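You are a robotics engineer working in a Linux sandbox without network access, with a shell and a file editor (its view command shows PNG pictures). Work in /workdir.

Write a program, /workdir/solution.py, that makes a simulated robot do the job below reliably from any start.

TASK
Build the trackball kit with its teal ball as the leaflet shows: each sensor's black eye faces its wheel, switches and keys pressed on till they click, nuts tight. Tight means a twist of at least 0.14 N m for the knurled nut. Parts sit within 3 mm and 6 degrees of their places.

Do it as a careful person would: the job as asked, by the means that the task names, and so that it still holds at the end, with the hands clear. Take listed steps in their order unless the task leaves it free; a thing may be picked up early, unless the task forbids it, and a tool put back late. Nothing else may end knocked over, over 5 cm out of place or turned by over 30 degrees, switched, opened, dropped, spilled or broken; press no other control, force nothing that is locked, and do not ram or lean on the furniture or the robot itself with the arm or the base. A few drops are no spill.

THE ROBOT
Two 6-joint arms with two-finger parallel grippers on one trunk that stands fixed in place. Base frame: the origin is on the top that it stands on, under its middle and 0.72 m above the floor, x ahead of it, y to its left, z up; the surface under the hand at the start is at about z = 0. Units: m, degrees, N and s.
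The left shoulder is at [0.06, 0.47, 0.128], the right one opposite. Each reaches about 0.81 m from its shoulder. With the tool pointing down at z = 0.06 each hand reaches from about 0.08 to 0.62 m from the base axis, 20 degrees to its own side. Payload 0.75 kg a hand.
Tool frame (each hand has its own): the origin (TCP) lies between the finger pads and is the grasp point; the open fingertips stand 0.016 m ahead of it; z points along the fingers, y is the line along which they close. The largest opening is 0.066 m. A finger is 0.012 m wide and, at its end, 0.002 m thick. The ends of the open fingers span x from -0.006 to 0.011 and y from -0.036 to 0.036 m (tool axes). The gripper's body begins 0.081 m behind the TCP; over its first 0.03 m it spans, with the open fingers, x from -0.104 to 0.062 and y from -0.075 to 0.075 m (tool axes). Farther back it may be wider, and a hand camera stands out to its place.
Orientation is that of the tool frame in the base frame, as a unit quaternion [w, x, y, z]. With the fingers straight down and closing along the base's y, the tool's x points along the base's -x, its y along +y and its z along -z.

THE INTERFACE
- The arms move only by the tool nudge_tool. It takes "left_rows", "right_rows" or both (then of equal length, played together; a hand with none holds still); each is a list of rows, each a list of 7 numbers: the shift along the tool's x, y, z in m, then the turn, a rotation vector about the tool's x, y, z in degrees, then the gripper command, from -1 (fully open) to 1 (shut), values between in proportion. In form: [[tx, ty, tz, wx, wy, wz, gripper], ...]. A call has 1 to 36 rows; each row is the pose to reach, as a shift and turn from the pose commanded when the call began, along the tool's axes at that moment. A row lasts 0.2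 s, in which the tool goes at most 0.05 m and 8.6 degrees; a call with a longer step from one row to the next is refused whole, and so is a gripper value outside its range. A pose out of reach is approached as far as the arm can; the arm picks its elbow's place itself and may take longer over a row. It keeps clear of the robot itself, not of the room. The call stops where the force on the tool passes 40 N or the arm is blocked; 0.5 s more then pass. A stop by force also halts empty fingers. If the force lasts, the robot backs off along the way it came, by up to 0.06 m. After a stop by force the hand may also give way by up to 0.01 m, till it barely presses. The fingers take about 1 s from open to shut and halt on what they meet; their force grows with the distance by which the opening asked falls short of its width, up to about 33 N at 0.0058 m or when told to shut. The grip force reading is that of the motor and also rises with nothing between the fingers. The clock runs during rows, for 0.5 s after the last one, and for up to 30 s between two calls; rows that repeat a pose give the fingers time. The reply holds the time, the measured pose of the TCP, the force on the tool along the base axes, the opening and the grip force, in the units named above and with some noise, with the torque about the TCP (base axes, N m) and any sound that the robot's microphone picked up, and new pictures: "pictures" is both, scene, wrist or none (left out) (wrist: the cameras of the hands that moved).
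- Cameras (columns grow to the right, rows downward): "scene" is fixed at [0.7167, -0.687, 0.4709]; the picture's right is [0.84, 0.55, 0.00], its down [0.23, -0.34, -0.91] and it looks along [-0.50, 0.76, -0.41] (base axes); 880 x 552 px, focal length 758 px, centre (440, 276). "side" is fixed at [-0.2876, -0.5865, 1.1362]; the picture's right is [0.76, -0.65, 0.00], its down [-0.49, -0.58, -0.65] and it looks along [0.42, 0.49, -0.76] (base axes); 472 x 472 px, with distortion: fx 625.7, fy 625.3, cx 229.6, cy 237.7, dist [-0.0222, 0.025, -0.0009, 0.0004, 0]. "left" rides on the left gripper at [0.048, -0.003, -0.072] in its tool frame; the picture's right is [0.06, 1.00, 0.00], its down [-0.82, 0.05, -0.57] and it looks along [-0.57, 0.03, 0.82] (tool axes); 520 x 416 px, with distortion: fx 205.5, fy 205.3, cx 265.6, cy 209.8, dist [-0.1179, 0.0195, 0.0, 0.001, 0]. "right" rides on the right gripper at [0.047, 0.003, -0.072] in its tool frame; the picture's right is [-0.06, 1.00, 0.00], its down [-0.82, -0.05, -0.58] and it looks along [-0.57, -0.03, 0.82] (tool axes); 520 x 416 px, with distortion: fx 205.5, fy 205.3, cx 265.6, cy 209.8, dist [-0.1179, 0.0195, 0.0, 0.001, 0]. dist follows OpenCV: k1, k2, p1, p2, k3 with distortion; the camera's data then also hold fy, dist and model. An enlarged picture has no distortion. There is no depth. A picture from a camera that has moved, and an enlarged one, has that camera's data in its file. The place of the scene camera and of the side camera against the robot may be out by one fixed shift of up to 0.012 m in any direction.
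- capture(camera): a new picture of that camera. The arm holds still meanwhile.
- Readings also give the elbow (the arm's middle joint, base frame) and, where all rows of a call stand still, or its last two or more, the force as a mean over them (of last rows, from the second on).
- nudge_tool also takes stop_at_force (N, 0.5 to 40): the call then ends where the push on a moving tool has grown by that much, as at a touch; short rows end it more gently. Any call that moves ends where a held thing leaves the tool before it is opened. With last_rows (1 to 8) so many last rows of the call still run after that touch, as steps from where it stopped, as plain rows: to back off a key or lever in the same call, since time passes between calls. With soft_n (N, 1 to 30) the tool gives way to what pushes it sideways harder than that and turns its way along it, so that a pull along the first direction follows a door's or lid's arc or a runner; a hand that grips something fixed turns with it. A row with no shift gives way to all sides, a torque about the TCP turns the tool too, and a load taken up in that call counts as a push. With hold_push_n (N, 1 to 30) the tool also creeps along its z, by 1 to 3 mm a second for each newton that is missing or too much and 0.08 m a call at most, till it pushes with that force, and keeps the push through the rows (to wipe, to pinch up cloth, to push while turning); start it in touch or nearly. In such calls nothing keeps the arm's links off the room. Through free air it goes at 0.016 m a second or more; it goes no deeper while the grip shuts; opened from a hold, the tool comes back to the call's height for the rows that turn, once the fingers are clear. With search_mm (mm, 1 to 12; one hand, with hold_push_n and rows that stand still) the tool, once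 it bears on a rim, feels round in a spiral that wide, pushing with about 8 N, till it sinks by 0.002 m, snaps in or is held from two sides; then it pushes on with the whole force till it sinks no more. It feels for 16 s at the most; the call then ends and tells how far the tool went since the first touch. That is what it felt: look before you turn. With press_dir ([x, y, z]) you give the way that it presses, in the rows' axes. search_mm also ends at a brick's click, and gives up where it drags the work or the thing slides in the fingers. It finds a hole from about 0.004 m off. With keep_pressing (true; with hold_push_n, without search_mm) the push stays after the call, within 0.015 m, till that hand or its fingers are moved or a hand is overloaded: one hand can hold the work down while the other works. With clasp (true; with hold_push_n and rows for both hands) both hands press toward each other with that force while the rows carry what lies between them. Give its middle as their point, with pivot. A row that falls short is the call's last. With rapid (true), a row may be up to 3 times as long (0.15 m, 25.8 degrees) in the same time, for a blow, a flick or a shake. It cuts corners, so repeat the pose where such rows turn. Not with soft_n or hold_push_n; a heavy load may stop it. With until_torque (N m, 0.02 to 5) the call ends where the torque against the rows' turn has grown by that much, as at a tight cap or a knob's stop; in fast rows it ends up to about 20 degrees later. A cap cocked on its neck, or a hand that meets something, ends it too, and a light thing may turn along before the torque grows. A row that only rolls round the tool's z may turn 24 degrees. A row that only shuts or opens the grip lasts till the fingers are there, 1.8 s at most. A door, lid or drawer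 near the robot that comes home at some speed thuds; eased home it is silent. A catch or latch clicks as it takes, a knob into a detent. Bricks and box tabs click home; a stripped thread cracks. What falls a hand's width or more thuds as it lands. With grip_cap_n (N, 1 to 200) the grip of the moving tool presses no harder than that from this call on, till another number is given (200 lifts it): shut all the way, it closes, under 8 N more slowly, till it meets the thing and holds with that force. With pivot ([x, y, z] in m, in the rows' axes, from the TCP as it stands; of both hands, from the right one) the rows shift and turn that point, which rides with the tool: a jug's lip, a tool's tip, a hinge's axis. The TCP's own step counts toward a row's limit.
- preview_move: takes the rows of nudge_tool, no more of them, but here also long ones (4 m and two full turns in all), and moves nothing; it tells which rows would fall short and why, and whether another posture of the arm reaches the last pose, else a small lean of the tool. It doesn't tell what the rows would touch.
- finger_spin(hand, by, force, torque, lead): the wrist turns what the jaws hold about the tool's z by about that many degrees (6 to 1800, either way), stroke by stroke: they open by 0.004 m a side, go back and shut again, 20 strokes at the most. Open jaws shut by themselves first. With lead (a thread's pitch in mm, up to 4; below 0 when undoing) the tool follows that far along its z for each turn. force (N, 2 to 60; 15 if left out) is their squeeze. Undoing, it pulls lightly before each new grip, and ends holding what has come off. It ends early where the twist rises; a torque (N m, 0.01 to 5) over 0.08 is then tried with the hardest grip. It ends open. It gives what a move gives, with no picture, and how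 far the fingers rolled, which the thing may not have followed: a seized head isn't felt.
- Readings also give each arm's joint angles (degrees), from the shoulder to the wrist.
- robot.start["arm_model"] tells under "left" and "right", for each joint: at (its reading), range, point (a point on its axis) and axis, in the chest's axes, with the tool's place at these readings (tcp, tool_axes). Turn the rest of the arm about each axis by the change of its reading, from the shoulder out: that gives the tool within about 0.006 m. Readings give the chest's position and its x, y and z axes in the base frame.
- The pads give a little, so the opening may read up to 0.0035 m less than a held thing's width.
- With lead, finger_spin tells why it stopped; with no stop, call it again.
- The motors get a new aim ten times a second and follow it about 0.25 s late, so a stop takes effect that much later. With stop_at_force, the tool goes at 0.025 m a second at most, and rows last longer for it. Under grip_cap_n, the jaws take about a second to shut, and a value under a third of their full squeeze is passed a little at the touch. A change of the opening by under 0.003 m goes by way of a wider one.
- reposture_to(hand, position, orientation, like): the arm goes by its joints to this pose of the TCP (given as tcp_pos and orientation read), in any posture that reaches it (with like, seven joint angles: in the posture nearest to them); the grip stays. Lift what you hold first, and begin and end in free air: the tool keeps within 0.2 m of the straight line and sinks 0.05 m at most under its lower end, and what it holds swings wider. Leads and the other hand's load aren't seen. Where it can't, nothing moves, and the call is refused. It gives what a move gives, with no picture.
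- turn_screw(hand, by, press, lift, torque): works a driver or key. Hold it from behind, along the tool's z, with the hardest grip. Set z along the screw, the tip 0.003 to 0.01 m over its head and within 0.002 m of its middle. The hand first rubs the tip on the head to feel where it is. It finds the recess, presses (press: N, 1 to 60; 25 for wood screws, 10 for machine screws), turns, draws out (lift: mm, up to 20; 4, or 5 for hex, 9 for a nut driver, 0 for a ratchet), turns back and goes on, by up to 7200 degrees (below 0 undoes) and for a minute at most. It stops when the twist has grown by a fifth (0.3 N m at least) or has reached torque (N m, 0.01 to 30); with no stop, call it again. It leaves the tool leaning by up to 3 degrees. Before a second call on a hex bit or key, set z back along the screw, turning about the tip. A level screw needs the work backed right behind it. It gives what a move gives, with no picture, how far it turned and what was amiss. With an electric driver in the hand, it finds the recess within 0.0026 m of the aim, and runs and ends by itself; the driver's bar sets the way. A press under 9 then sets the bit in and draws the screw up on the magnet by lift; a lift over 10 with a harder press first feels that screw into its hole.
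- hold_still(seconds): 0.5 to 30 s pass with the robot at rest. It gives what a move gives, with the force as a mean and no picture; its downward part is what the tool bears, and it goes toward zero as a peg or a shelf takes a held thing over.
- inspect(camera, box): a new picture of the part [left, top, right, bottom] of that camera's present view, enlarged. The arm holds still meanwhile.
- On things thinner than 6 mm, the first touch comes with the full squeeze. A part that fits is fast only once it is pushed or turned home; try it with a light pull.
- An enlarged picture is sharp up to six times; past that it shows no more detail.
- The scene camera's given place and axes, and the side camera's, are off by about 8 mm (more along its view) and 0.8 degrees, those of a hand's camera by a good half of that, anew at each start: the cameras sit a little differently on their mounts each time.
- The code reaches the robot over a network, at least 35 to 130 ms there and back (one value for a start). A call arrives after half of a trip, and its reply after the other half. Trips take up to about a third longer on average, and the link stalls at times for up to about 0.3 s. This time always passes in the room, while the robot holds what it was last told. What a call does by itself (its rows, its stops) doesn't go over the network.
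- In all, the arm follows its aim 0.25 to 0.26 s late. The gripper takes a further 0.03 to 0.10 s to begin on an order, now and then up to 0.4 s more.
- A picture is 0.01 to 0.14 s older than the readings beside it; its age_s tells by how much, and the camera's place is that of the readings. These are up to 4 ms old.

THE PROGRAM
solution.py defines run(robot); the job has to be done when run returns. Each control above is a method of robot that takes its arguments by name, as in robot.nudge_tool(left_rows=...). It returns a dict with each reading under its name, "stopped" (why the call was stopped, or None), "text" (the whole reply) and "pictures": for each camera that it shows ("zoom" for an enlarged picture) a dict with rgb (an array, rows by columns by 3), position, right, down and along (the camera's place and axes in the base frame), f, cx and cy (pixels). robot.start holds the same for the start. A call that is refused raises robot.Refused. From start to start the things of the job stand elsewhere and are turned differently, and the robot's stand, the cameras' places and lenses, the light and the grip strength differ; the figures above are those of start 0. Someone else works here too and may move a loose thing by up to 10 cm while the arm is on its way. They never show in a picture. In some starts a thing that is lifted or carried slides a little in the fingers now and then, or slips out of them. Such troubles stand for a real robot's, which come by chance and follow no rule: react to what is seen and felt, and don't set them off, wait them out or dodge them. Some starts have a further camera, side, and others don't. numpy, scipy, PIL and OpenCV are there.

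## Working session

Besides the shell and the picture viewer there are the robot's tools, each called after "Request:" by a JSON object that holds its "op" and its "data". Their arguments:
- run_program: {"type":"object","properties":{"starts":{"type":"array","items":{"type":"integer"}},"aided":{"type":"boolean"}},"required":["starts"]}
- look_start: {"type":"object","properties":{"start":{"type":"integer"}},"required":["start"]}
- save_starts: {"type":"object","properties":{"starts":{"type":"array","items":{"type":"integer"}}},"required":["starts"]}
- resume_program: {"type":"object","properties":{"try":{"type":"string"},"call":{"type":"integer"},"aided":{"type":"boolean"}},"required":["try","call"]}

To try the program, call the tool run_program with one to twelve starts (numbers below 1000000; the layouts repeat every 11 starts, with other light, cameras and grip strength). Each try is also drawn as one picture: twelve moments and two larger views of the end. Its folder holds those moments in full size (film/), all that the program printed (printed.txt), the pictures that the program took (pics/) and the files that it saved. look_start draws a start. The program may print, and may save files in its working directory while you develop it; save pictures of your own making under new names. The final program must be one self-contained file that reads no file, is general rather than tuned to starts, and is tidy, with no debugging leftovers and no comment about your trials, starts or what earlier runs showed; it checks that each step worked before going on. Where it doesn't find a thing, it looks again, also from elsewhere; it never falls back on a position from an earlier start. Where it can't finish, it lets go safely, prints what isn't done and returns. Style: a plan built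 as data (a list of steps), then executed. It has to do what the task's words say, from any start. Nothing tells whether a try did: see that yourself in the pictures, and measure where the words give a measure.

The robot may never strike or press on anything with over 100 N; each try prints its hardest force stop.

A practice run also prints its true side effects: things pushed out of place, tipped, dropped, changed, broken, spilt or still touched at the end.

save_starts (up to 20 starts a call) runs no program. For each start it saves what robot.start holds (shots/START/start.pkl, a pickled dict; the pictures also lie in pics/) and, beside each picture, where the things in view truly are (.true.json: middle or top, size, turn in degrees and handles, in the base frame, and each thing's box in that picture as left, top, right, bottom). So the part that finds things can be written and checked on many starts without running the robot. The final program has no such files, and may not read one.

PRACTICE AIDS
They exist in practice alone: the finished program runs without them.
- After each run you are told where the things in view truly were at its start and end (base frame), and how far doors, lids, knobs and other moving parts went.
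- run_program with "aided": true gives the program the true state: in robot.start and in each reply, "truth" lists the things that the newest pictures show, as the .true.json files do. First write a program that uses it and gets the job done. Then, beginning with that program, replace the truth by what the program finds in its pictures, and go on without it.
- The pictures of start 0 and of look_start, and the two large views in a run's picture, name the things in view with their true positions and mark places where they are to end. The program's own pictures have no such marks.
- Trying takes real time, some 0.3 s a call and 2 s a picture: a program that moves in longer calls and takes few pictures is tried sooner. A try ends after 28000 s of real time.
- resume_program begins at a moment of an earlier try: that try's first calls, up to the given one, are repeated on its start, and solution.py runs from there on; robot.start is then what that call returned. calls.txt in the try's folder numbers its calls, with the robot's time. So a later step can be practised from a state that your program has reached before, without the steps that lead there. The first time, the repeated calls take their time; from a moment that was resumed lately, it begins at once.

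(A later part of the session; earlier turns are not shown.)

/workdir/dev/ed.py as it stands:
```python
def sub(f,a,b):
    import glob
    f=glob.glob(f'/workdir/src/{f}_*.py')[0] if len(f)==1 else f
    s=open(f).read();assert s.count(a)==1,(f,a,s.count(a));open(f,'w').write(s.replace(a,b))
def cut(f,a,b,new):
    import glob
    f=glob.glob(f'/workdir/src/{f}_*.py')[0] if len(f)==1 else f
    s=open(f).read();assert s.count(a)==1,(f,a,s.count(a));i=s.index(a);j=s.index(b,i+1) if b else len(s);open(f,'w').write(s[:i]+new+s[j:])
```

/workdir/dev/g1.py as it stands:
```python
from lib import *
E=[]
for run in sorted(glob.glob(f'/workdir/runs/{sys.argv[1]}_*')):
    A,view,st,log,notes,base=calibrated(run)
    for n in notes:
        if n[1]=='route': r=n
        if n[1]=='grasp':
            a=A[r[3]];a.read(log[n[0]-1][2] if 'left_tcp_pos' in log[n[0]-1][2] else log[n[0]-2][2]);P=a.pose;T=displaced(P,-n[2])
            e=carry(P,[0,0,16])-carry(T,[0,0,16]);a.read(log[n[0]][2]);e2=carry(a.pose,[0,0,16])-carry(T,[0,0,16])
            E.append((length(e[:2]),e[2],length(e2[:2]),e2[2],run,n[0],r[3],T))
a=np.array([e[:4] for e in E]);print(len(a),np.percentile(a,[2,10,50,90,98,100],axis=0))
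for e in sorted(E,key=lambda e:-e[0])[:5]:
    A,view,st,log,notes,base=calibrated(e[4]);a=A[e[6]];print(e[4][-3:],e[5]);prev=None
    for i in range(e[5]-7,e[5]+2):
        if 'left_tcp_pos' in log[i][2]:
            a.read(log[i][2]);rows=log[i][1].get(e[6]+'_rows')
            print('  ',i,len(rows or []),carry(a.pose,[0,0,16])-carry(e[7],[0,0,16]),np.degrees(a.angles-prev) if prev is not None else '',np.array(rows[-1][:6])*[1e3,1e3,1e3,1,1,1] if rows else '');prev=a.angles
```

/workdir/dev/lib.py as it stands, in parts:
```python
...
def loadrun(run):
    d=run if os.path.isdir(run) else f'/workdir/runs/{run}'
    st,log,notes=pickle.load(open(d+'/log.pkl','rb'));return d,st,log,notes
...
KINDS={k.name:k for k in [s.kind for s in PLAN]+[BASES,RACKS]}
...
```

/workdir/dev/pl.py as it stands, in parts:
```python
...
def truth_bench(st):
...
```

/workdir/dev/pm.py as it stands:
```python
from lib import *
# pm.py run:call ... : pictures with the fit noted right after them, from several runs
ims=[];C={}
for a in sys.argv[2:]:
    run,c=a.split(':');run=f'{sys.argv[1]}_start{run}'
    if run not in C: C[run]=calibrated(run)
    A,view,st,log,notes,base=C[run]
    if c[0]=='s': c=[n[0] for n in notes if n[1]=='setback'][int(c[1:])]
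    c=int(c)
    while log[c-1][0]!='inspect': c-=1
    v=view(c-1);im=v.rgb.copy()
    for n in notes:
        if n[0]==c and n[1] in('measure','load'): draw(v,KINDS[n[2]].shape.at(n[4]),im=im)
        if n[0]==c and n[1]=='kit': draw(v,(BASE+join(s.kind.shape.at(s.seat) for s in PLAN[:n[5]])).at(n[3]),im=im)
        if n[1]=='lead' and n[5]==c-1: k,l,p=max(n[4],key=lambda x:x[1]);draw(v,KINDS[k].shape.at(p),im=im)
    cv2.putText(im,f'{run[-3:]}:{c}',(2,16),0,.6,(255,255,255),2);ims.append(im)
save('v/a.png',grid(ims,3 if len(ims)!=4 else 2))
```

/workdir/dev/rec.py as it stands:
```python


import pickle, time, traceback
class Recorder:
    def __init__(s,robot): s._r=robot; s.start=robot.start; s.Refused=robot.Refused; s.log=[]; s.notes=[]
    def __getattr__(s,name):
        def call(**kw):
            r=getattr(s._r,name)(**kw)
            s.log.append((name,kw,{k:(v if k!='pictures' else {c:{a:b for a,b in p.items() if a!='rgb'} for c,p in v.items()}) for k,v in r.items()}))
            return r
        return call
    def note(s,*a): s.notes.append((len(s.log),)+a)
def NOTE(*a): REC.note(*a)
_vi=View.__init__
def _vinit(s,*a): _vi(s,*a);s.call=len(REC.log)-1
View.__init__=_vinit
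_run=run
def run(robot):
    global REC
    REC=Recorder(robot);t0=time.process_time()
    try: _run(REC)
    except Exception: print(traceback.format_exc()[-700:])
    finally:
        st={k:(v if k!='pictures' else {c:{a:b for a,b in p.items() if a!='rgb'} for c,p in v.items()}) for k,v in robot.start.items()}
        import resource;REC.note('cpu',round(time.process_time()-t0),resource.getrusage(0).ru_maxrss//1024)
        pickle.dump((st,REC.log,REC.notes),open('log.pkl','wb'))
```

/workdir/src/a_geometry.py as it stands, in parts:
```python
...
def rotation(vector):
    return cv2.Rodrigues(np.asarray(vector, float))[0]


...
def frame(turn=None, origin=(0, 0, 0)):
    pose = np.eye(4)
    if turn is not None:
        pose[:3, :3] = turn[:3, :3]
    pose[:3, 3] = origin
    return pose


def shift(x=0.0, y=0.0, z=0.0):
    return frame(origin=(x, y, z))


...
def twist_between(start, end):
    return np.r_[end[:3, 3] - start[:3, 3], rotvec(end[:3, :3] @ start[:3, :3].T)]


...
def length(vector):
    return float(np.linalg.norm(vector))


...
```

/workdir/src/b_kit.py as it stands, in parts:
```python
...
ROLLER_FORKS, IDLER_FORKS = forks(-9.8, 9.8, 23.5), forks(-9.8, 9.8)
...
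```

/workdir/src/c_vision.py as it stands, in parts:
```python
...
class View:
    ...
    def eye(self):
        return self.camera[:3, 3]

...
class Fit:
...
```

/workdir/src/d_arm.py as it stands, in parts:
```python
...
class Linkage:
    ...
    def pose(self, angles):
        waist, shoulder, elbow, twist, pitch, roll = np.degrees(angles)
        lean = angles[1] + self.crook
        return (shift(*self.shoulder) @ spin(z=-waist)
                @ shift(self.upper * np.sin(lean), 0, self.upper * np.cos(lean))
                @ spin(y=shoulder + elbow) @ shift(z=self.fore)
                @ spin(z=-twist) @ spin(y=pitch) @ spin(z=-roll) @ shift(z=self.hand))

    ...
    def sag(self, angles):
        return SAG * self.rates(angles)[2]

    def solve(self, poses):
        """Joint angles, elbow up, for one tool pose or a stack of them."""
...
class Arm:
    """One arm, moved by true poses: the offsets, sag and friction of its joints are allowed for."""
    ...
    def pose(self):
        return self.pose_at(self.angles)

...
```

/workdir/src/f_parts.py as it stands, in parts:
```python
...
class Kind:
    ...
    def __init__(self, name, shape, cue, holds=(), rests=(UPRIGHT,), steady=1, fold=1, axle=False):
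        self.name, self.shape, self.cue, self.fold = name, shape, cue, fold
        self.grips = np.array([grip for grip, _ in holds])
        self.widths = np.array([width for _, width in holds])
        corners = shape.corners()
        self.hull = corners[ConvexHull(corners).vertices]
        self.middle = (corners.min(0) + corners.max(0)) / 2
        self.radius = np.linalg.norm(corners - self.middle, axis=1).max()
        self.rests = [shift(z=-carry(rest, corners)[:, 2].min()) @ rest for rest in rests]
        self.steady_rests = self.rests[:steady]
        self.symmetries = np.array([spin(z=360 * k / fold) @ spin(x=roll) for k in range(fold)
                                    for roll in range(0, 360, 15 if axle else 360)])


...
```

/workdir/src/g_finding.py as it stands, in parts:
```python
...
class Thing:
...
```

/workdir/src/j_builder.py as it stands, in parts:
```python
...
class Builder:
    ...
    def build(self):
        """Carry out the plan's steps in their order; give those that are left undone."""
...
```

Request:
{"op": "run_program", "data": {"starts": [231,232,233,234,235,236,237,238,239,240,241]}}

```text
start 231: the program ran to its end; ended at 289 s after 190 calls; force stops 0; side effects: tb sensor0 is still touched; picture: runs/023_start231/film.png
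truly, at the start (base frame, m): trackball base middle [0.285, 0.037, 0.036], turned -89.0 degrees; slotted roller middle [0.225, 0.332, 0.032], turned -93.0 degrees; slotted roller middle [0.265, 0.33, 0.032], turned -93.0 degrees; idler roller middle [0.305, 0.336, 0.032], turned -93.0 degrees; wheel sensor middle [0.267, -0.078, 0.015], turned -75.0 degrees; wheel sensor middle [0.157, 0.335, 0.015], turned 139.0 degrees; top plate middle [0.398, 0.288, 0.008], turned -90.0 degrees; thumb wheel ring middle [0.489, 0.485, 0.005], turned 52.0 degrees; resin ball middle [0.352, -0.102, 0.026], turned -174.0 degrees; switch board middle [0.353, -0.278, 0.007], turned -15.0 degrees; wrist rest middle [0.075, -0.152, 0.012], turned 176.0 degrees; knurled nut middle [0.147, 0.266, 0.008], turned -159.0 degrees; knurled nut middle [0.481, 0.348, 0.008], turned -83.0 degrees; key switch middle [0.244, -0.217, 0.011], turned -164.0 degrees; key switch middle [0.288, 0.147, 0.011], turned 128.0 degrees; key cap middle [0.344, 0.186, 0.008], turned -106.0 degrees
truly, at the end (base frame, m): trackball base middle [0.285, 0.037, 0.036], turned -89.0 degrees; slotted roller middle [0.225, 0.332, 0.032], turned -93.0 degrees; slotted roller middle [0.265, 0.33, 0.032], turned -93.0 degrees; idler roller middle [0.305, 0.336, 0.032], turned -93.0 degrees; wheel sensor middle [0.266, -0.079, 0.029], turned -75.0 degrees; wheel sensor middle [0.157, 0.335, 0.015], turned 139.0 degrees; top plate middle [0.398, 0.288, 0.008], turned -90.0 degrees; thumb wheel ring middle [0.489, 0.485, 0.005], turned 52.0 degrees; resin ball middle [0.352, -0.102, 0.026], turned -174.0 degrees; switch board middle [0.353, -0.278, 0.007], turned -15.0 degrees; wrist rest middle [0.075, -0.152,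 0.012], turned 176.0 degrees; knurled nut middle [0.147, 0.266, 0.008], turned -159.0 degrees; knurled nut middle [0.481, 0.348, 0.008], turned -83.0 degrees; key switch middle [0.244, -0.217, 0.011], turned -164.0 degrees; key switch middle [0.288, 0.147, 0.011], turned 128.0 degrees; key cap middle [0.344, 0.186, 0.008], turned -106.0 degrees
lution.py", line 1772, in attempt
    action()
    ~~~~~~^^
  File "solution.py", line 1796, in <lambda>
    while self.remaining and self.persist(lambda: self.carry_out(self.remaining[0])):
                                                  ~~~~~~~~~~~~~~^^^^^^^^^^^^^^^^^^^
  File "solution.py", line 1744, in carry_out
    seat = self.seat = self.place(step) if self.seat is None else self.seat
                       ~~~~~~~~~~^^^^^^
  File "solution.py", line 1729, in place
    self.pick(thing, route)
    ~~~~~~~~~^^^^^^^^^^^^^^
  File "solution.py", line 1540, in pick
    if thing.kind.axle and self.drags_forks():
       ^^^^^^^^^^^^^^^
AttributeError: 'Kind' object has no attribute 'axle'

start 232: the program ran to its end; ended at 365 s after 251 calls; force stops 0; side effects: tb sensor1 is still touched; picture: runs/023_start232/film.png
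truly, at the start (base frame, m): trackball base middle [0.305, 0.0, 0.036], turned -90.0 degrees; slotted roller middle [0.237, 0.209, 0.032], turned -90.0 degrees; slotted roller middle [0.277, 0.209, 0.032], turned -90.0 degrees; idler roller middle [0.317, 0.218, 0.032], turned -90.0 degrees; wheel sensor middle [0.485, 0.217, 0.015], turned 40.0 degrees; wheel sensor middle [0.304, -0.205, 0.015], turned -85.0 degrees; top plate middle [0.495, 0.228, 0.008], turned 165.0 degrees; thumb wheel ring middle [0.438, 0.382, 0.005], turned 137.0 degrees; resin ball middle [0.406, -0.171, 0.033], turned -77.0 degrees; switch board middle [0.058, -0.144, 0.007], turned 117.0 degrees; wrist rest middle [0.4, -0.361, 0.012], turned 120.0 degrees; knurled nut middle [0.093, -0.034, 0.008], turned -136.0 degrees; knurled nut middle [0.129, 0.234, 0.008], turned 99.0 degrees; key switch middle [0.368, 0.16, 0.011], turned 178.0 degrees; key switch middle [0.281, -0.135, 0.011], turned -155.0 degrees; key cap middle [0.146, 0.007, 0.008], turned -122.0 degrees
truly, at the end (base frame, m): trackball base middle [0.305, 0.0, 0.036], turned -90.0 degrees; slotted roller middle [0.237, 0.209, 0.032], turned -90.0 degrees; slotted roller middle [0.277, 0.209, 0.032], turned -90.0 degrees; idler roller middle [0.317, 0.218, 0.032], turned -90.0 degrees; wheel sensor middle [0.485, 0.217, 0.015], turned 40.0 degrees; wheel sensor middle [0.221, -0.161, 0.024], turned -153.0 degrees; top plate middle [0.495, 0.228, 0.008], turned 165.0 degrees; thumb wheel ring middle [0.438, 0.382, 0.005], turned 137.0 degrees; resin ball middle [0.406, -0.171, 0.033], turned -77.0 degrees; switch board middle [0.058, -0.144, 0.007], turned 117.0 degrees; wrist rest middle [0.4, -0.361, 0.012],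 turned 120.0 degrees; knurled nut middle [0.093, -0.034, 0.008], turned -136.0 degrees; knurled nut middle [0.129, 0.234, 0.008], turned 99.0 degrees; key switch middle [0.368, 0.16, 0.011], turned 178.0 degrees; key switch middle [0.281, -0.135, 0.011], turned -155.0 degrees; key cap middle [0.146, 0.007, 0.008], turned -122.0 degrees
setback: the sensor is not where it was seen
lution.py", line 1772, in attempt
    action()
    ~~~~~~^^
  File "solution.py", line 1796, in <lambda>
    while self.remaining and self.persist(lambda: self.carry_out(self.remaining[0])):
                                                  ~~~~~~~~~~~~~~^^^^^^^^^^^^^^^^^^^
  File "solution.py", line 1744, in carry_out
    seat = self.seat = self.place(step) if self.seat is None else self.seat
                       ~~~~~~~~~~^^^^^^
  File "solution.py", line 1729, in place
    self.pick(thing, route)
    ~~~~~~~~~^^^^^^^^^^^^^^
  File "solution.py", line 1540, in pick
    if thing.kind.axle and self.drags_forks():
       ^^^^^^^^^^^^^^^
AttributeError: 'Kind' object has no attribute 'axle'

start 233: the program ran to its end; ended at 281 s after 186 calls; force stops 0; side effects: tb sensor0 is still touched; picture: runs/023_start233/film.png
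truly, at the start (base frame, m): trackball base middle [0.295, -0.009, 0.036], turned -93.0 degrees; slotted roller middle [0.237, 0.235, 0.032], turned -83.0 degrees; slotted roller middle [0.276, 0.24, 0.032], turned -83.0 degrees; idler roller middle [0.315, 0.255, 0.032], turned -83.0 degrees; wheel sensor middle [0.32, 0.342, 0.015], turned 125.0 degrees; wheel sensor middle [0.182, 0.286, 0.015], turned 93.0 degrees; top plate middle [0.417, 0.164, 0.008], turned -86.0 degrees; thumb wheel ring middle [0.417, 0.353, 0.005], turned 33.0 degrees; resin ball middle [0.268, -0.189, 0.026], turned -94.0 degrees; switch board middle [0.126, -0.032, 0.007], turned -60.0 degrees; wrist rest middle [0.348, -0.181, 0.012], turned -83.0 degrees; knurled nut middle [0.124, 0.14, 0.008], turned 26.0 degrees; knurled nut middle [0.113, 0.085, 0.008], turned -105.0 degrees; key switch middle [0.241, -0.123, 0.011], turned 108.0 degrees; key switch middle [0.316, -0.295, 0.011], turned 102.0 degrees; key cap middle [0.493, -0.267, 0.008], turned 46.0 degrees
truly, at the end (base frame, m): trackball base middle [0.295, -0.009, 0.036], turned -93.0 degrees; slotted roller middle [0.237, 0.235, 0.032], turned -83.0 degrees; slotted roller middle [0.276, 0.24, 0.032], turned -83.0 degrees; idler roller middle [0.315, 0.255, 0.032], turned -83.0 degrees; wheel sensor middle [0.321, 0.342, 0.031], turned 125.0 degrees; wheel sensor middle [0.182, 0.286, 0.015], turned 93.0 degrees; top plate middle [0.417, 0.164, 0.008], turned -86.0 degrees; thumb wheel ring middle [0.417, 0.353, 0.005], turned 33.0 degrees; resin ball middle [0.268, -0.189, 0.026], turned -94.0 degrees; switch board middle [0.126, -0.032, 0.007], turned -60.0 degrees; wrist rest middle [0.348, -0.181, 0.012],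 turned -83.0 degrees; knurled nut middle [0.124, 0.14, 0.008], turned 26.0 degrees; knurled nut middle [0.113, 0.085, 0.008], turned -105.0 degrees; key switch middle [0.241, -0.123, 0.011], turned 108.0 degrees; key switch middle [0.316, -0.295, 0.011], turned 102.0 degrees; key cap middle [0.493, -0.267, 0.008], turned 46.0 degrees
lution.py", line 1772, in attempt
    action()
    ~~~~~~^^
  File "solution.py", line 1796, in <lambda>
    while self.remaining and self.persist(lambda: self.carry_out(self.remaining[0])):
                                                  ~~~~~~~~~~~~~~^^^^^^^^^^^^^^^^^^^
  File "solution.py", line 1744, in carry_out
    seat = self.seat = self.place(step) if self.seat is None else self.seat
                       ~~~~~~~~~~^^^^^^
  File "solution.py", line 1729, in place
    self.pick(thing, route)
    ~~~~~~~~~^^^^^^^^^^^^^^
  File "solution.py", line 1540, in pick
    if thing.kind.axle and self.drags_forks():
       ^^^^^^^^^^^^^^^
AttributeError: 'Kind' object has no attribute 'axle'

start 234: the program ran to its end; ended at 294 s after 218 calls; force stops 0; side effects: tb sensor0 is still touched; picture: runs/023_start234/film.png
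truly, at the start (base frame, m): trackball base middle [0.283, -0.001, 0.036], turned -91.0 degrees; slotted roller middle [0.179, 0.233, 0.032], turned -81.0 degrees; slotted roller middle [0.218, 0.239, 0.032], turned -81.0 degrees; idler roller middle [0.256, 0.255, 0.032], turned -81.0 degrees; wheel sensor middle [0.295, -0.173, 0.015], turned 130.0 degrees; wheel sensor middle [0.374, 0.123, 0.025], turned 170.0 degrees; top plate middle [0.362, 0.18, 0.008], turned -90.0 degrees; thumb wheel ring middle [0.503, 0.271, 0.005], turned -142.0 degrees; resin ball middle [0.201, -0.17, 0.026], turned 60.0 degrees; switch board middle [0.046, -0.113, 0.007], turned 165.0 degrees; wrist rest middle [0.079, -0.258, 0.012], turned 154.0 degrees; knurled nut middle [0.396, 0.286, 0.008], turned 68.0 degrees; knurled nut middle [0.109, 0.103, 0.008], turned 0.0 degrees; key switch middle [0.407, 0.079, 0.011], turned -24.0 degrees; key switch middle [0.292, -0.119, 0.011], turned -35.0 degrees; key cap middle [0.39, -0.249, 0.008], turned 21.0 degrees
truly, at the end (base frame, m): trackball base middle [0.283, -0.001, 0.036], turned -91.0 degrees; slotted roller middle [0.179, 0.233, 0.032], turned -81.0 degrees; slotted roller middle [0.218, 0.239, 0.032], turned -81.0 degrees; idler roller middle [0.256, 0.255, 0.032], turned -81.0 degrees; wheel sensor middle [0.295, -0.174, 0.031], turned 130.0 degrees; wheel sensor middle [0.374, 0.123, 0.025], turned 170.0 degrees; top plate middle [0.362, 0.18, 0.008], turned -90.0 degrees; thumb wheel ring middle [0.503, 0.271, 0.005], turned -142.0 degrees; resin ball middle [0.201, -0.17, 0.026], turned 60.0 degrees; switch board middle [0.046, -0.113, 0.007], turned 165.0 degrees; wrist rest middle [0.079, -0.258, 0.012],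 turned 154.0 degrees; knurled nut middle [0.396, 0.286, 0.008], turned 68.0 degrees; knurled nut middle [0.109, 0.103, 0.008], turned 0.0 degrees; key switch middle [0.407, 0.079, 0.011], turned -24.0 degrees; key switch middle [0.292, -0.119, 0.011], turned -35.0 degrees; key cap middle [0.39, -0.249, 0.008], turned 21.0 degrees
lution.py", line 1772, in attempt
    action()
    ~~~~~~^^
  File "solution.py", line 1796, in <lambda>
    while self.remaining and self.persist(lambda: self.carry_out(self.remaining[0])):
                                                  ~~~~~~~~~~~~~~^^^^^^^^^^^^^^^^^^^
  File "solution.py", line 1744, in carry_out
    seat = self.seat = self.place(step) if self.seat is None else self.seat
                       ~~~~~~~~~~^^^^^^
  File "solution.py", line 1729, in place
    self.pick(thing, route)
    ~~~~~~~~~^^^^^^^^^^^^^^
  File "solution.py", line 1540, in pick
    if thing.kind.axle and self.drags_forks():
       ^^^^^^^^^^^^^^^
AttributeError: 'Kind' object has no attribute 'axle'

start 235: the program ran to its end; ended at 311 s after 207 calls; force stops 0; side effects: tb sensor1 is still touched; picture: runs/023_start235/film.png
truly, at the start (base frame, m): trackball base middle [0.311, 0.08, 0.036], turned -90.0 degrees; slotted roller middle [0.234, 0.286, 0.032], turned -93.0 degrees; slotted roller middle [0.274, 0.284, 0.032], turned -93.0 degrees; idler roller middle [0.314, 0.292, 0.032], turned -93.0 degrees; wheel sensor middle [0.217, -0.032, 0.015], turned -172.0 degrees; wheel sensor middle [0.42, 0.368, 0.025], turned -24.0 degrees; top plate middle [0.44, 0.297, 0.008], turned -95.0 degrees; thumb wheel ring middle [0.288, 0.383, 0.005], turned 177.0 degrees; resin ball middle [0.332, -0.103, 0.026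], turned 12.0 degrees; switch board middle [0.118, 0.122, 0.007], turned 88.0 degrees; wrist rest middle [0.408, -0.241, 0.012], turned -177.0 degrees; knurled nut middle [0.164, 0.21, 0.008], turned 144.0 degrees; knurled nut middle [0.609, 0.363, 0.008], turned 25.0 degrees; key switch middle [0.338, -0.042, 0.011], turned 12.0 degrees; key switch middle [0.439, 0.052, 0.011], turned 165.0 degrees; key cap middle [0.31, -0.17, 0.008], turned 155.0 degrees
truly, at the end (base frame, m): trackball base middle [0.311, 0.08, 0.036], turned -90.0 degrees; slotted roller middle [0.234, 0.286, 0.032], turned -93.0 degrees; slotted roller middle [0.274, 0.284, 0.032], turned -93.0 degrees; idler roller middle [0.314, 0.292, 0.032], turned -93.0 degrees; wheel sensor middle [0.217, -0.032, 0.015], turned -172.0 degrees; wheel sensor middle [0.418, 0.368, 0.04], turned -24.0 degrees; top plate middle [0.44, 0.297, 0.008], turned -95.0 degrees; thumb wheel ring middle [0.288, 0.383, 0.005], turned 177.0 degrees; resin ball middle [0.332, -0.103, 0.026], turned 12.0 degrees; switch board middle [0.118, 0.122, 0.007], turned 88.0 degrees; wrist rest middle [0.408, -0.241, 0.012], turned -177.0 degrees; knurled nut middle [0.164, 0.21, 0.008], turned 144.0 degrees; knurled nut middle [0.609, 0.363, 0.008], turned 25.0 degrees; key switch middle [0.338, -0.042, 0.011], turned 12.0 degrees; key switch middle [0.439, 0.052, 0.011], turned 165.0 degrees; key cap middle [0.31, -0.17, 0.008], turned 155.0 degrees
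lution.py", line 1772, in attempt
    action()
    ~~~~~~^^
  File "solution.py", line 1796, in <lambda>
    while self.remaining and self.persist(lambda: self.carry_out(self.remaining[0])):
                                                  ~~~~~~~~~~~~~~^^^^^^^^^^^^^^^^^^^
  File "solution.py", line 1744, in carry_out
    seat = self.seat = self.place(step) if self.seat is None else self.seat
                       ~~~~~~~~~~^^^^^^
  File "solution.py", line 1729, in place
    self.pick(thing, route)
    ~~~~~~~~~^^^^^^^^^^^^^^
  File "solution.py", line 1540, in pick
    if thing.kind.axle and self.drags_forks():
       ^^^^^^^^^^^^^^^
AttributeError: 'Kind' object has no attribute 'axle'

start 236: the program ran to its end; ended at 360 s after 236 calls; force stops 0; side effects: tb sensor1 is still touched; picture: runs/023_start236/film.png
truly, at the start (base frame, m): trackball base middle [0.295, -0.015, 0.036], turned -90.0 degrees; slotted roller middle [0.244, 0.247, 0.032], turned -91.0 degrees; slotted roller middle [0.284, 0.246, 0.032], turned -91.0 degrees; idler roller middle [0.325, 0.255, 0.032], turned -91.0 degrees; wheel sensor middle [0.13, 0.267, 0.015], turned 73.0 degrees; wheel sensor middle [0.431, 0.013, 0.015], turned 171.0 degrees; top plate middle [0.473, 0.246, 0.008], turned -130.0 degrees; thumb wheel ring middle [0.284, 0.441, 0.005], turned 168.0 degrees; resin ball middle [0.1, -0.144, 0.026], turned -162.0 degrees; switch board middle [0.153, -0.219, 0.007], turned 7.0 degrees; wrist rest middle [0.404, -0.352, 0.012], turned 24.0 degrees; knurled nut middle [0.161, 0.26, 0.008], turned 34.0 degrees; knurled nut middle [0.231, 0.333, 0.008], turned -134.0 degrees; key switch middle [0.452, -0.069, 0.011], turned 55.0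 degrees; key switch middle [0.248, 0.106, 0.011], turned 139.0 degrees; key cap middle [0.118, 0.102, 0.008], turned 105.0 degrees
truly, at the end (base frame, m): trackball base middle [0.295, -0.015, 0.036], turned -90.0 degrees; slotted roller middle [0.244, 0.247, 0.032], turned -91.0 degrees; slotted roller middle [0.284, 0.246, 0.032], turned -91.0 degrees; idler roller middle [0.325, 0.255, 0.032], turned -91.0 degrees; wheel sensor middle [0.123, 0.343, 0.008], turned 79.0 degrees; wheel sensor middle [0.432, 0.012, 0.026], turned 171.0 degrees; top plate middle [0.473, 0.246, 0.008], turned -130.0 degrees; thumb wheel ring middle [0.284, 0.441, 0.005], turned 168.0 degrees; resin ball middle [0.1, -0.144, 0.026], turned -162.0 degrees; switch board middle [0.153, -0.219, 0.007], turned 7.0 degrees; wrist rest middle [0.404, -0.352, 0.012], turned 24.0 degrees; knurled nut middle [0.161, 0.26, 0.008], turned 34.0 degrees; knurled nut middle [0.231, 0.333, 0.008], turned -134.0 degrees; key switch middle [0.452, -0.069, 0.011], turned 55.0 degrees; key switch middle [0.248, 0.106, 0.011], turned 139.0 degrees; key cap middle [0.118, 0.102, 0.008], turned 105.0 degrees
setback: the sensor is not where it was seen
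lution.py", line 1772, in attempt
    action()
    ~~~~~~^^
  File "solution.py", line 1796, in <lambda>
    while self.remaining and self.persist(lambda: self.carry_out(self.remaining[0])):
                                                  ~~~~~~~~~~~~~~^^^^^^^^^^^^^^^^^^^
  File "solution.py", line 1744, in carry_out
    seat = self.seat = self.place(step) if self.seat is None else self.seat
                       ~~~~~~~~~~^^^^^^
  File "solution.py", line 1729, in place
    self.pick(thing, route)
    ~~~~~~~~~^^^^^^^^^^^^^^
  File "solution.py", line 1540, in pick
    if thing.kind.axle and self.drags_forks():
       ^^^^^^^^^^^^^^^
AttributeError: 'Kind' object has no attribute 'axle'

start 237: the program ran to its end; ended at 279 s after 180 calls; force stops 0; side effects: tb sensor0 is still touched; picture: runs/023_start237/film.png
truly, at the start (base frame, m): trackball base middle [0.305, -0.035, 0.036], turned 1.0 degrees; slotted roller middle [0.246, 0.231, 0.032], turned -78.0 degrees; slotted roller middle [0.285, 0.239, 0.032], turned -78.0 degrees; idler roller middle [0.322, 0.257, 0.032], turned -78.0 degrees; wheel sensor middle [0.412, 0.353, 0.015], turned 27.0 degrees; wheel sensor middle [0.138, 0.087, 0.015], turned -47.0 degrees; top plate middle [0.101, 0.263, 0.008], turned -107.0 degrees; thumb wheel ring middle [0.368, 0.445, 0.005], turned 13.0 degrees; resin ball middle [0.293, -0.249, 0.026], turned 14.0 degrees; switch board middle [0.136, -0.22, 0.007], turned -19.0 degrees; wrist rest middle [0.425, -0.296, 0.012], turned 123.0 degrees; knurled nut middle [0.469, 0.192, 0.008], turned 115.0 degrees; knurled nut middle [0.214, 0.351, 0.008], turned -178.0 degrees; key switch middle [0.058, -0.049, 0.011], turned -59.0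 degrees; key switch middle [0.344, -0.192, 0.011], turned -74.0 degrees; key cap middle [0.412, 0.196, 0.008], turned -133.0 degrees
truly, at the end (base frame, m): trackball base middle [0.305, -0.035, 0.036], turned 1.0 degrees; slotted roller middle [0.246, 0.231, 0.032], turned -78.0 degrees; slotted roller middle [0.285, 0.239, 0.032], turned -78.0 degrees; idler roller middle [0.322, 0.257, 0.032], turned -78.0 degrees; wheel sensor middle [0.41, 0.354, 0.032], turned 26.0 degrees; wheel sensor middle [0.138, 0.087, 0.015], turned -47.0 degrees; top plate middle [0.101, 0.263, 0.008], turned -107.0 degrees; thumb wheel ring middle [0.368, 0.445, 0.005], turned 13.0 degrees; resin ball middle [0.293, -0.249, 0.026], turned 14.0 degrees; switch board middle [0.136, -0.22, 0.007], turned -19.0 degrees; wrist rest middle [0.425, -0.296, 0.012], turned 123.0 degrees; knurled nut middle [0.469, 0.192, 0.008], turned 115.0 degrees; knurled nut middle [0.214, 0.351, 0.008], turned -178.0 degrees; key switch middle [0.058, -0.049, 0.011], turned -59.0 degrees; key switch middle [0.344, -0.192, 0.011], turned -74.0 degrees; key cap middle [0.412, 0.196, 0.008], turned -133.0 degrees
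lution.py", line 1772, in attempt
    action()
    ~~~~~~^^
  File "solution.py", line 1796, in <lambda>
    while self.remaining and self.persist(lambda: self.carry_out(self.remaining[0])):
                                                  ~~~~~~~~~~~~~~^^^^^^^^^^^^^^^^^^^
  File "solution.py", line 1744, in carry_out
    seat = self.seat = self.place(step) if self.seat is None else self.seat
                       ~~~~~~~~~~^^^^^^
  File "solution.py", line 1729, in place
    self.pick(thing, route)
    ~~~~~~~~~^^^^^^^^^^^^^^
  File "solution.py", line 1540, in pick
    if thing.kind.axle and self.drags_forks():
       ^^^^^^^^^^^^^^^
AttributeError: 'Kind' object has no attribute 'axle'

start 238: the program ran to its end; ended at 328 s after 215 calls; force stops 0; side effects: tb sensor0 is still touched; picture: runs/023_start238/film.png
truly, at the start (base frame, m): trackball base middle [0.331, 0.007, 0.036], turned -88.0 degrees; slotted roller middle [0.171, 0.223, 0.032], turned -54.0 degrees; slotted roller middle [0.203, 0.246, 0.032], turned -54.0 degrees; idler roller middle [0.23, 0.278, 0.032], turned -54.0 degrees; wheel sensor middle [0.255, -0.111, 0.015], turned 117.0 degrees; wheel sensor middle [0.404, 0.153, 0.025], turned 115.0 degrees; top plate middle [0.428, 0.209, 0.008], turned -89.0 degrees; thumb wheel ring middle [0.293, 0.427, 0.005], turned 28.0 degrees; resin ball middle [0.333, -0.139, 0.026], turned 134.0 degrees; switch board middle [0.126, -0.101, 0.007], turned -90.0 degrees; wrist rest middle [0.149, -0.242, 0.012], turned -62.0 degrees; knurled nut middle [0.191, -0.088, 0.008], turned -54.0 degrees; knurled nut middle [0.173, 0.371, 0.008], turned -156.0 degrees; key switch middle [0.179, 0.006, 0.011], turned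 28.0 degrees; key switch middle [0.304, -0.222, 0.011], turned 93.0 degrees; key cap middle [0.437, -0.24, 0.008], turned 74.0 degrees
truly, at the end (base frame, m): trackball base middle [0.331, 0.007, 0.036], turned -88.0 degrees; slotted roller middle [0.171, 0.223, 0.032], turned -54.0 degrees; slotted roller middle [0.203, 0.246, 0.032], turned -54.0 degrees; idler roller middle [0.23, 0.278, 0.032], turned -54.0 degrees; wheel sensor middle [0.254, -0.112, 0.03], turned 117.0 degrees; wheel sensor middle [0.404, 0.153, 0.025], turned 115.0 degrees; top plate middle [0.428, 0.209, 0.008], turned -89.0 degrees; thumb wheel ring middle [0.293, 0.427, 0.005], turned 28.0 degrees; resin ball middle [0.333, -0.139, 0.026], turned 134.0 degrees; switch board middle [0.126, -0.101, 0.007], turned -90.0 degrees; wrist rest middle [0.149, -0.242, 0.012], turned -62.0 degrees; knurled nut middle [0.191, -0.088, 0.008], turned -54.0 degrees; knurled nut middle [0.173, 0.371, 0.008], turned -156.0 degrees; key switch middle [0.179, 0.006, 0.011], turned 28.0 degrees; key switch middle [0.304, -0.222, 0.011], turned 93.0 degrees; key cap middle [0.437, -0.24, 0.008], turned 74.0 degrees
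lution.py", line 1772, in attempt
    action()
    ~~~~~~^^
  File "solution.py", line 1796, in <lambda>
    while self.remaining and self.persist(lambda: self.carry_out(self.remaining[0])):
                                                  ~~~~~~~~~~~~~~^^^^^^^^^^^^^^^^^^^
  File "solution.py", line 1744, in carry_out
    seat = self.seat = self.place(step) if self.seat is None else self.seat
                       ~~~~~~~~~~^^^^^^
  File "solution.py", line 1729, in place
    self.pick(thing, route)
    ~~~~~~~~~^^^^^^^^^^^^^^
  File "solution.py", line 1540, in pick
    if thing.kind.axle and self.drags_forks():
       ^^^^^^^^^^^^^^^
AttributeError: 'Kind' object has no attribute 'axle'

start 239: the program ran to its end; ended at 295 s after 192 calls; force stops 0; side effects: tb sensor1 is still touched; picture: runs/023_start239/film.png
truly, at the start (base frame, m): trackball base middle [0.305, -0.02, 0.036], turned -87.0 degrees; slotted roller middle [0.209, 0.185, 0.032], turned -76.0 degrees; slotted roller middle [0.248, 0.194, 0.032], turned -76.0 degrees; idler roller middle [0.285, 0.213, 0.032], turned -76.0 degrees; wheel sensor middle [0.436, 0.062, 0.015], turned 124.0 degrees; wheel sensor middle [0.393, 0.323, 0.015], turned -138.0 degrees; top plate middle [0.447, 0.214, 0.008], turned -107.0 degrees; thumb wheel ring middle [0.367, 0.394, 0.005], turned 23.0 degrees; resin ball middle [0.428, -0.17, 0.033], turned -85.0 degrees; switch board middle [0.147, -0.085, 0.007], turned 78.0 degrees; wrist rest middle [0.135, -0.218, 0.012], turned 156.0 degrees; knurled nut middle [0.083, 0.139, 0.008], turned 29.0 degrees; knurled nut middle [0.142, 0.153, 0.008], turned -144.0 degrees; key switch middle [0.406, -0.24, 0.011], turned 127.0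 degrees; key switch middle [0.475, -0.052, 0.011], turned -141.0 degrees; key cap middle [0.465, -0.313, 0.008], turned -52.0 degrees
truly, at the end (base frame, m): trackball base middle [0.305, -0.02, 0.036], turned -87.0 degrees; slotted roller middle [0.209, 0.185, 0.032], turned -76.0 degrees; slotted roller middle [0.248, 0.194, 0.032], turned -76.0 degrees; idler roller middle [0.285, 0.213, 0.032], turned -76.0 degrees; wheel sensor middle [0.436, 0.062, 0.015], turned 124.0 degrees; wheel sensor middle [0.393, 0.323, 0.032], turned -138.0 degrees; top plate middle [0.447, 0.214, 0.008], turned -107.0 degrees; thumb wheel ring middle [0.367, 0.394, 0.005], turned 23.0 degrees; resin ball middle [0.428, -0.17, 0.033], turned -85.0 degrees; switch board middle [0.147, -0.085, 0.007], turned 78.0 degrees; wrist rest middle [0.135, -0.218, 0.012], turned 156.0 degrees; knurled nut middle [0.083, 0.139, 0.008], turned 29.0 degrees; knurled nut middle [0.142, 0.153, 0.008], turned -144.0 degrees; key switch middle [0.406, -0.24, 0.011], turned 127.0 degrees; key switch middle [0.475, -0.052, 0.011], turned -141.0 degrees; key cap middle [0.465, -0.313, 0.008], turned -52.0 degrees
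lution.py", line 1772, in attempt
    action()
    ~~~~~~^^
  File "solution.py", line 1796, in <lambda>
    while self.remaining and self.persist(lambda: self.carry_out(self.remaining[0])):
                                                  ~~~~~~~~~~~~~~^^^^^^^^^^^^^^^^^^^
  File "solution.py", line 1744, in carry_out
    seat = self.seat = self.place(step) if self.seat is None else self.seat
                       ~~~~~~~~~~^^^^^^
  File "solution.py", line 1729, in place
    self.pick(thing, route)
    ~~~~~~~~~^^^^^^^^^^^^^^
  File "solution.py", line 1540, in pick
    if thing.kind.axle and self.drags_forks():
       ^^^^^^^^^^^^^^^
AttributeError: 'Kind' object has no attribute 'axle'

start 240: the program ran to its end; ended at 294 s after 189 calls; force stops 0; side effects: tb sensor1 is still touched; picture: runs/023_start240/film.png
truly, at the start (base frame, m): trackball base middle [0.355, 0.078, 0.036], turned 176.0 degrees; slotted roller middle [0.217, 0.301, 0.032], turned -90.0 degrees; slotted roller middle [0.257, 0.301, 0.032], turned -90.0 degrees; idler roller middle [0.297, 0.31, 0.032], turned -90.0 degrees; wheel sensor middle [0.178, 0.309, 0.015], turned 102.0 degrees; wheel sensor middle [0.489, 0.365, 0.015], turned 36.0 degrees; top plate middle [0.389, 0.294, 0.008], turned -84.0 degrees; thumb wheel ring middle [0.499, 0.476, 0.005], turned 44.0 degrees; resin ball middle [0.427, -0.137, 0.026], turned 145.0 degrees; switch board middle [0.181, -0.089, 0.007], turned 85.0 degrees; wrist rest middle [0.32, -0.196, 0.012], turned 91.0 degrees; knurled nut middle [0.118, 0.351, 0.008], turned -81.0 degrees; knurled nut middle [0.309, 0.505, 0.008], turned 101.0 degrees; key switch middle [0.139, -0.006, 0.011], turned 129.0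 degrees; key switch middle [0.164, 0.146, 0.011], turned 115.0 degrees; key cap middle [0.232, 0.155, 0.008], turned 146.0 degrees
truly, at the end (base frame, m): trackball base middle [0.355, 0.078, 0.036], turned 176.0 degrees; slotted roller middle [0.217, 0.301, 0.032], turned -90.0 degrees; slotted roller middle [0.257, 0.301, 0.032], turned -90.0 degrees; idler roller middle [0.297, 0.31, 0.032], turned -90.0 degrees; wheel sensor middle [0.178, 0.309, 0.015], turned 102.0 degrees; wheel sensor middle [0.49, 0.364, 0.03], turned 36.0 degrees; top plate middle [0.389, 0.294, 0.008], turned -84.0 degrees; thumb wheel ring middle [0.499, 0.476, 0.005], turned 44.0 degrees; resin ball middle [0.427, -0.137, 0.026], turned 145.0 degrees; switch board middle [0.181, -0.089, 0.007], turned 85.0 degrees; wrist rest middle [0.32, -0.196, 0.012], turned 91.0 degrees; knurled nut middle [0.118, 0.351, 0.008], turned -81.0 degrees; knurled nut middle [0.309, 0.505, 0.008], turned 101.0 degrees; key switch middle [0.139, -0.006, 0.011], turned 129.0 degrees; key switch middle [0.164, 0.146, 0.011], turned 115.0 degrees; key cap middle [0.232, 0.155, 0.008], turned 146.0 degrees
lution.py", line 1772, in attempt
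    action()
    ~~~~~~^^
  File "solution.py", line 1796, in <lambda>
    while self.remaining and self.persist(lambda: self.carry_out(self.remaining[0])):
                                                  ~~~~~~~~~~~~~~^^^^^^^^^^^^^^^^^^^
  File "solution.py", line 1744, in carry_out
    seat = self.seat = self.place(step) if self.seat is None else self.seat
                       ~~~~~~~~~~^^^^^^
  File "solution.py", line 1729, in place
    self.pick(thing, route)
    ~~~~~~~~~^^^^^^^^^^^^^^
  File "solution.py", line 1540, in pick
    if thing.kind.axle and self.drags_forks():
       ^^^^^^^^^^^^^^^
AttributeError: 'Kind' object has no attribute 'axle'

start 241: the program ran to its end; ended at 297 s after 191 calls; force stops 0; side effects: tb sensor0 is still touched; picture: runs/023_start241/film.png
truly, at the start (base frame, m): trackball base middle [0.311, -0.02, 0.036], turned -90.0 degrees; slotted roller middle [0.192, 0.203, 0.032], turned -87.0 degrees; slotted roller middle [0.232, 0.204, 0.032], turned -87.0 degrees; idler roller middle [0.272, 0.216, 0.032], turned -87.0 degrees; wheel sensor middle [0.326, 0.271, 0.015], turned 20.0 degrees; wheel sensor middle [0.224, 0.371, 0.015], turned 164.0 degrees; top plate middle [0.424, 0.155, 0.008], turned -86.0 degrees; thumb wheel ring middle [0.488, 0.318, 0.005], turned -4.0 degrees; resin ball middle [0.282, -0.154, 0.026], turned -158.0 degrees; switch board middle [0.225, -0.296, 0.007], turned -155.0 degrees; wrist rest middle [0.055, -0.206, 0.012], turned 38.0 degrees; knurled nut middle [0.324, 0.329, 0.008], turned 92.0 degrees; knurled nut middle [0.074, -0.001, 0.008], turned -120.0 degrees; key switch middle [0.176, 0.044, 0.011], turned -90.0 degrees; key switch middle [0.323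, 0.093, 0.011], turned 81.0 degrees; key cap middle [0.345, -0.19, 0.008], turned -7.0 degrees
truly, at the end (base frame, m): trackball base middle [0.311, -0.02, 0.036], turned -90.0 degrees; slotted roller middle [0.192, 0.203, 0.032], turned -87.0 degrees; slotted roller middle [0.232, 0.204, 0.032], turned -87.0 degrees; idler roller middle [0.272, 0.216, 0.032], turned -87.0 degrees; wheel sensor middle [0.326, 0.272, 0.034], turned 20.0 degrees; wheel sensor middle [0.224, 0.371, 0.015], turned 164.0 degrees; top plate middle [0.424, 0.155, 0.008], turned -86.0 degrees; thumb wheel ring middle [0.488, 0.318, 0.005], turned -4.0 degrees; resin ball middle [0.282, -0.154, 0.026], turned -158.0 degrees; switch board middle [0.225, -0.296, 0.007], turned -155.0 degrees; wrist rest middle [0.055, -0.206, 0.012], turned 38.0 degrees; knurled nut middle [0.324, 0.329, 0.008], turned 92.0 degrees; knurled nut middle [0.074, -0.001, 0.008], turned -120.0 degrees; key switch middle [0.176, 0.044, 0.011], turned -90.0 degrees; key switch middle [0.323, 0.093, 0.011], turned 81.0 degrees; key cap middle [0.345, -0.19, 0.008], turned -7.0 degrees
lution.py", line 1772, in attempt
    action()
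    ~~~~~~^^
  File "solution.py", line 1796, in <lambda>
    while self.remaining and self.persist(lambda: self.carry_out(self.remaining[0])):
                                                  ~~~~~~~~~~~~~~^^^^^^^^^^^^^^^^^^^
  File "solution.py", line 1744, in carry_out
    seat = self.seat = self.place(step) if self.seat is None else self.seat
                       ~~~~~~~~~~^^^^^^
  File "solution.py", line 1729, in place
    self.pick(thing, route)
    ~~~~~~~~~^^^^^^^^^^^^^^
  File "solution.py", line 1540, in pick
    if thing.kind.axle and self.drags_forks():
       ^^^^^^^^^^^^^^^
AttributeError: 'Kind' object has no attribute 'axle'
```

```bash
cd /workdir/dev && python3 - <<'E'
from ed import *
sub('f','self.name, self.shape, self.cue, self.fold = name, shape, cue, fold','self.name, self.shape, self.cue, self.fold, self.axle = name, shape, cue, fold, axle')
sub('rec.py','[-700:]','[-250:]')
E
cat > smoke.py <<'E'
# runs the builder against a kinematic mock with faked vision and random mishaps, to catch slips in the code
import lib,random,io,contextlib,collections
from pl import *
seed=int(sys.argv[1]);rnd=random.Random(seed);P=float(sys.argv[2]) if len(sys.argv)>2 else .02
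st=loadrun(f'011_start{100+seed%11}')[1]
for h in('left','right'): st['pictures'][h]['rgb']=np.zeros((416,520,3),np.uint8)
class Mock:
    class Refused(Exception): pass
    def __init__(s):
        s.start=st;s.r=dict(st);s.L={h:Arm(s,h) for h in('left','right')};s.C={h:a.links.pose(a.angles+a.lead) for h,a in s.L.items()};s.n=0
    def nudge_tool(s,**kw):
        h='left' if 'left_rows' in kw else 'right';rows=np.array(kw[h+'_rows']);assert 1<=len(rows)<=36 and np.isfinite(rows).all();s.n+=1
        F=[np.eye(4)]+[frame(rotation(np.radians(r[3:6])),r[:3]*1e3) for r in rows]
        for a,b in itertools.pairwise(F):
            t=twist_between(a,b);assert length(t[:3])<50 and np.degrees(length(t[3:]))<(24 if length(t[:5])<1e-6 else 8.6),t
        s.C[h]=s.C[h]@F[-1];L=s.L[h].links;q=L.solve(s.C[h]);T=L.pose(q-L.sag(q));r=s.r=dict(s.r);x,y,z,w=Rotation.from_matrix(T[:3,:3]).as_quat()
        r[h+'_tcp_pos']=T[:3,3]/1e3;r[h+'_orientation']=[w,x,y,z];wd=(1-rows[-1,6])*33
        r[h+'_gripper_width']=(wd if wd>0 else W[0]-1*(W[0]!=22)-2*(W[0]==22) if rnd.random()>P/10 else 0)/1e3;r['heard']='snap' if rnd.random()<.03 else ''
        r['stopped']='torque' if 'until_torque' in kw and rnd.random()<.6 else None;r[h+'_ft_torque']=[0,0,.4*(wd==0)*rnd.random()];r['text']=''
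        return r
    def inspect(s,camera,box): return {'pictures':{'zoom':dict(rgb=np.zeros((52,65,3),np.uint8),f=50,cx=32,cy=26)}}
W=[0];B=Builder(Mock());tb=truth_bench(st)[1];tb.loose.append(Thing(KINDS['yellow key'],shift(200,-300)))
def ff(pose,shape=None): return Fit(pose,.9 if rnd.random()>(.7 if shape is IDLER_FORKS else P) else .1,.8,100)
lib.track=lambda v,sh,pose,*a,**k:ff(pose);lib.refine=lambda s,pose,*a,**k:ff(pose,s[0][1]);lib.paint_agreement=lambda *a:.9
lib.recognise=lambda v,k,*a:Thing(k,np.eye(4))
_pr=lib.plan_route
def pr(*a): r=_pr(*a);W[0]=r.width;return r
lib.plan_route=pr
for a in B.arms: a.table_tone=np.zeros(3)
def survey(): B.bench.base=tb.base;B.bench.loose=list(tb.loose)
B.survey=survey;home=[(t.kind,t.pose) for t in tb.loose];_s=B.scout.search
B.scout.search=lambda w,cue=None:_s(w,cue)+[Thing(k,p,.8) for k,p in home if k in w]
o=io.StringIO()
with contextlib.redirect_stdout(o): left=B.build()
print(seed,B.robot.n,'left',len(left),[l[9:45] for l in o.getvalue().split('\n')][:14])
E
for s in 2 3; do python3 smoke.py $s 2>&1 | tail -4 & done; wait; python3 ld.py 023 | cut -c1-200; python3 g1.py 023 | head -6
```

```text
3 837 left 0 ['the sensor is not where it was seen', 'the sensor is not where it was seen', 'the fingers caught a fork beside the', 'the yellow key has not clicked home', 'the yellow key has not clicked home', 'the yellow key has not clicked home', 'the yellow key has not clicked home', 'the base is not where it was seen', 'the base is not where it was seen', 'the base is not where it was seen', 'no hand can get hold of the nut', '']
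2 824 left 0 ['the fingers caught a fork beside the', 'the base is not where it was seen', 'the red switch has not clicked home', 'the red switch has not clicked home', 'the yellow switch has not clicked ho', 'the top plate is not where it was se', 'the base is not where it was seen', 'no hand can get hold of the nut', 'no hand can get hold of the nut', 'the nut is not where it was seen', '']
231 calls 173 leads 61 n 17 MISS [] FALSE []
232 calls 215 leads 91 n 17 MISS [] FALSE []
233 calls 171 leads 59 n 17 MISS [] FALSE []
234 calls 202 leads 87 n 17 MISS [] FALSE []
235 calls 191 leads 71 n 17 MISS [] FALSE []
236 calls 191 leads 72 n 17 MISS [] FALSE []
237 calls 164 leads 55 n 17 MISS [] FALSE []
238 calls 198 leads 74 n 15 MISS [('wrist rest', array([ 149., -242.,   12.]))] FALSE []
    near wrist rest [ 145. -238.   12.] 64 [('wrist rest', 0.23)] call 92
    near wrist rest [ 148. -240.   12.] 67 [('wrist rest', 0.31)] call 163
    near wrist rest [ 149. -240.   12.] 67 [('wrist rest', 0.32)] call 187
239 calls 178 leads 66 n 17 MISS [] FALSE []
240 calls 171 leads 58 n 17 MISS [] FALSE []
241 calls 176 leads 64 n 17 MISS [] FALSE []
base true [(0.6, '234:39'), (0.62, '231:40'), (0.63, '237:39')] false [(0.05, '235:44'), (0.05, '231:44'), (0.04, '241:44'), (0.04, '240:44')]
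rack true [(0.06, '235:76'), (0.1, '239:76'), (0.13, '238:76')] false [(0.12, '232:76'), (0.09, '234:74'), (0.02, '241:73'), (0.01, '239:73')]
top plate true [(0.27, '236:182'), (0.28, '241:168'), (0.32, '239:173')] false [(0.05, '241:158'), (0.04, '239:178'), (0.03, '241:156'), (0.02, '239:155')]
wrist rest true [(0.23, '238:92'), (0.31, '238:163'), (0.32, '238:187')] false [(0.15, '234:132'), (0.14, '234:94'), (0.14, '231:148'), (0.13, '234:168')]
sensor true [(0.39, '232:159'), (0.47, '240:150'), (0.48, '236:125')] false [(0.15, '238:116'), (0.15, '238:105'), (0.15, '233:109'), (0.14, '235:148')]
switch board true [(0.61, '234:124'), (0.63, '232:115'), (0.63, '238:112')] false [(0.03, '239:91'), (0.03, '236:89'), (0.02, '240:96'), (0.02, '239:92')]
ring true [(0.72, '237:145'), (0.8, '233:146'), (0.8, '234:171')] false [(0.02, '241:137'), (0.01, '241:118'), (0.01, '241:104'), (0.01, '239:121')]
teal ball true [(0.72, '238:101'), (0.73, '231:107'), (0.74, '233:95')] false [(0.08, '233:86'), (0.07, '241:87'), (0.07, '239:90'), (0.07, '236:88')]
yellow key true [(0.8, '232:98'), (0.81, '237:119'), (0.85, '233:98')] false [(0.17, '238:189'), (0.14, '238:96'), (0.01, '238:141'), (0.01, '234:159')]
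red key true [(0.82, '232:145'), (0.83, '234:96'), (0.85, '236:132')] false [(0.02, '234:158'), (0.0, '238:152'), (0.0, '234:156'), (0.0, '234:117')]
red switch true [(0.59, '240:123'), (0.7, '237:116'), (0.72, '236:119')] false [(0.16, '231:126'), (0.14, '238:127'), (0.14, '236:116'), (0.13, '238:117')]
yellow switch true [(0.56, '238:98'), (0.67, '239:128'), (0.7, '235:125')] false [(0.15, '231:104'), (0.14, '240:110'), (0.14, '238:109'), (0.14, '232:99')]
nut true [(0.49, '235:189'), (0.53, '233:157'), (0.54, '231:170')] false [(0.31, '241:174'), (0.31, '241:173'), (0.31, '238:176'), (0.3, '235:188')]
11 [[ 0.14 -2.2   0.22 -2.25]
 [ 0.15 -0.93  0.47 -1.22]
 [ 0.36 -0.    0.73  0.04]
 [ 0.65  0.64  1.07  0.22]
 [ 0.85  0.66  1.28  0.56]
 [ 0.89  0.66  1.33  0.65]]
```

```bash
cd /workdir/dev && sed -i 's/def pr(\*a): r=_pr(\*a);W\[0\]=r.width;return r/def pr(*a):\n    r=_pr(*a);W[0]=r.width\n    if r.cost==np.inf: print(a[3].name,a[2].middle,[(t.kind.name,t.middle.round()) for t in a[1].loose],file=sys.stderr)\n    return r/' smoke.py && (python3 smoke.py 2 2>&1 | head -2 | cut -c1-600) & cd /workdir/dev && python3 pm.py 023 238:92 238:96 238:98 && python3 col2.py 023 | grep -E "^238|^[a-z]"; wait
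```

```text
first nut [109.12 103.7    1.56] [('rack', array([223., 210.,  18.])), ('ring', array([503., 271.,   5.])), ('teal ball', array([ 201., -170.,   26.])), ('wrist rest', array([  79., -258.,   12.])), ('nut', array([396., 286.,   8.])), ('nut', array([109., 104.,   2.]))]
second nut [109.12 103.7    1.56] [('rack', array([223., 210.,  18.])), ('ring', array([503., 271.,   5.])), ('teal ball', array([ 201., -170.,   26.])), ('wrist rest', array([  79., -258.,   12.])), ('nut', array([109., 104.,   2.]))]Traceback (most recent call last):
  File "/workdir/dev/col2.py", line 18, in <module>
    vals=[np.percentile(x[tuple(px[own].T[::-1])],[15,50,85]) for x in colours(v.photo,tuple(v.arm.table_tone))]
          ~~~~~~~~~~~~~^^^^^^^^^^^^^^^^^^^^^^^^^^^^^^^^^^^^^^
    return _quantile_unchecked(
        a, q, axis, out, overwrite_input, method, keepdims, weights)
    return _ureduce(a,
                    func=_quantile_ureduce_func,
    ...<5 lines>...
                    overwrite_input=overwrite_input,
                    method=method)
    r = func(a, **kwargs)
    result = _quantile(arr,
                       quantiles=q,
    ...<2 lines>...
                       out=out,
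                       weights=wgt)
    slices_having_nans = np.isnan(arr[-1, ...])
                                  ~~~^^^^^^^^^
IndexError: index -1 is out of bounds for axis 0 with size 0
```

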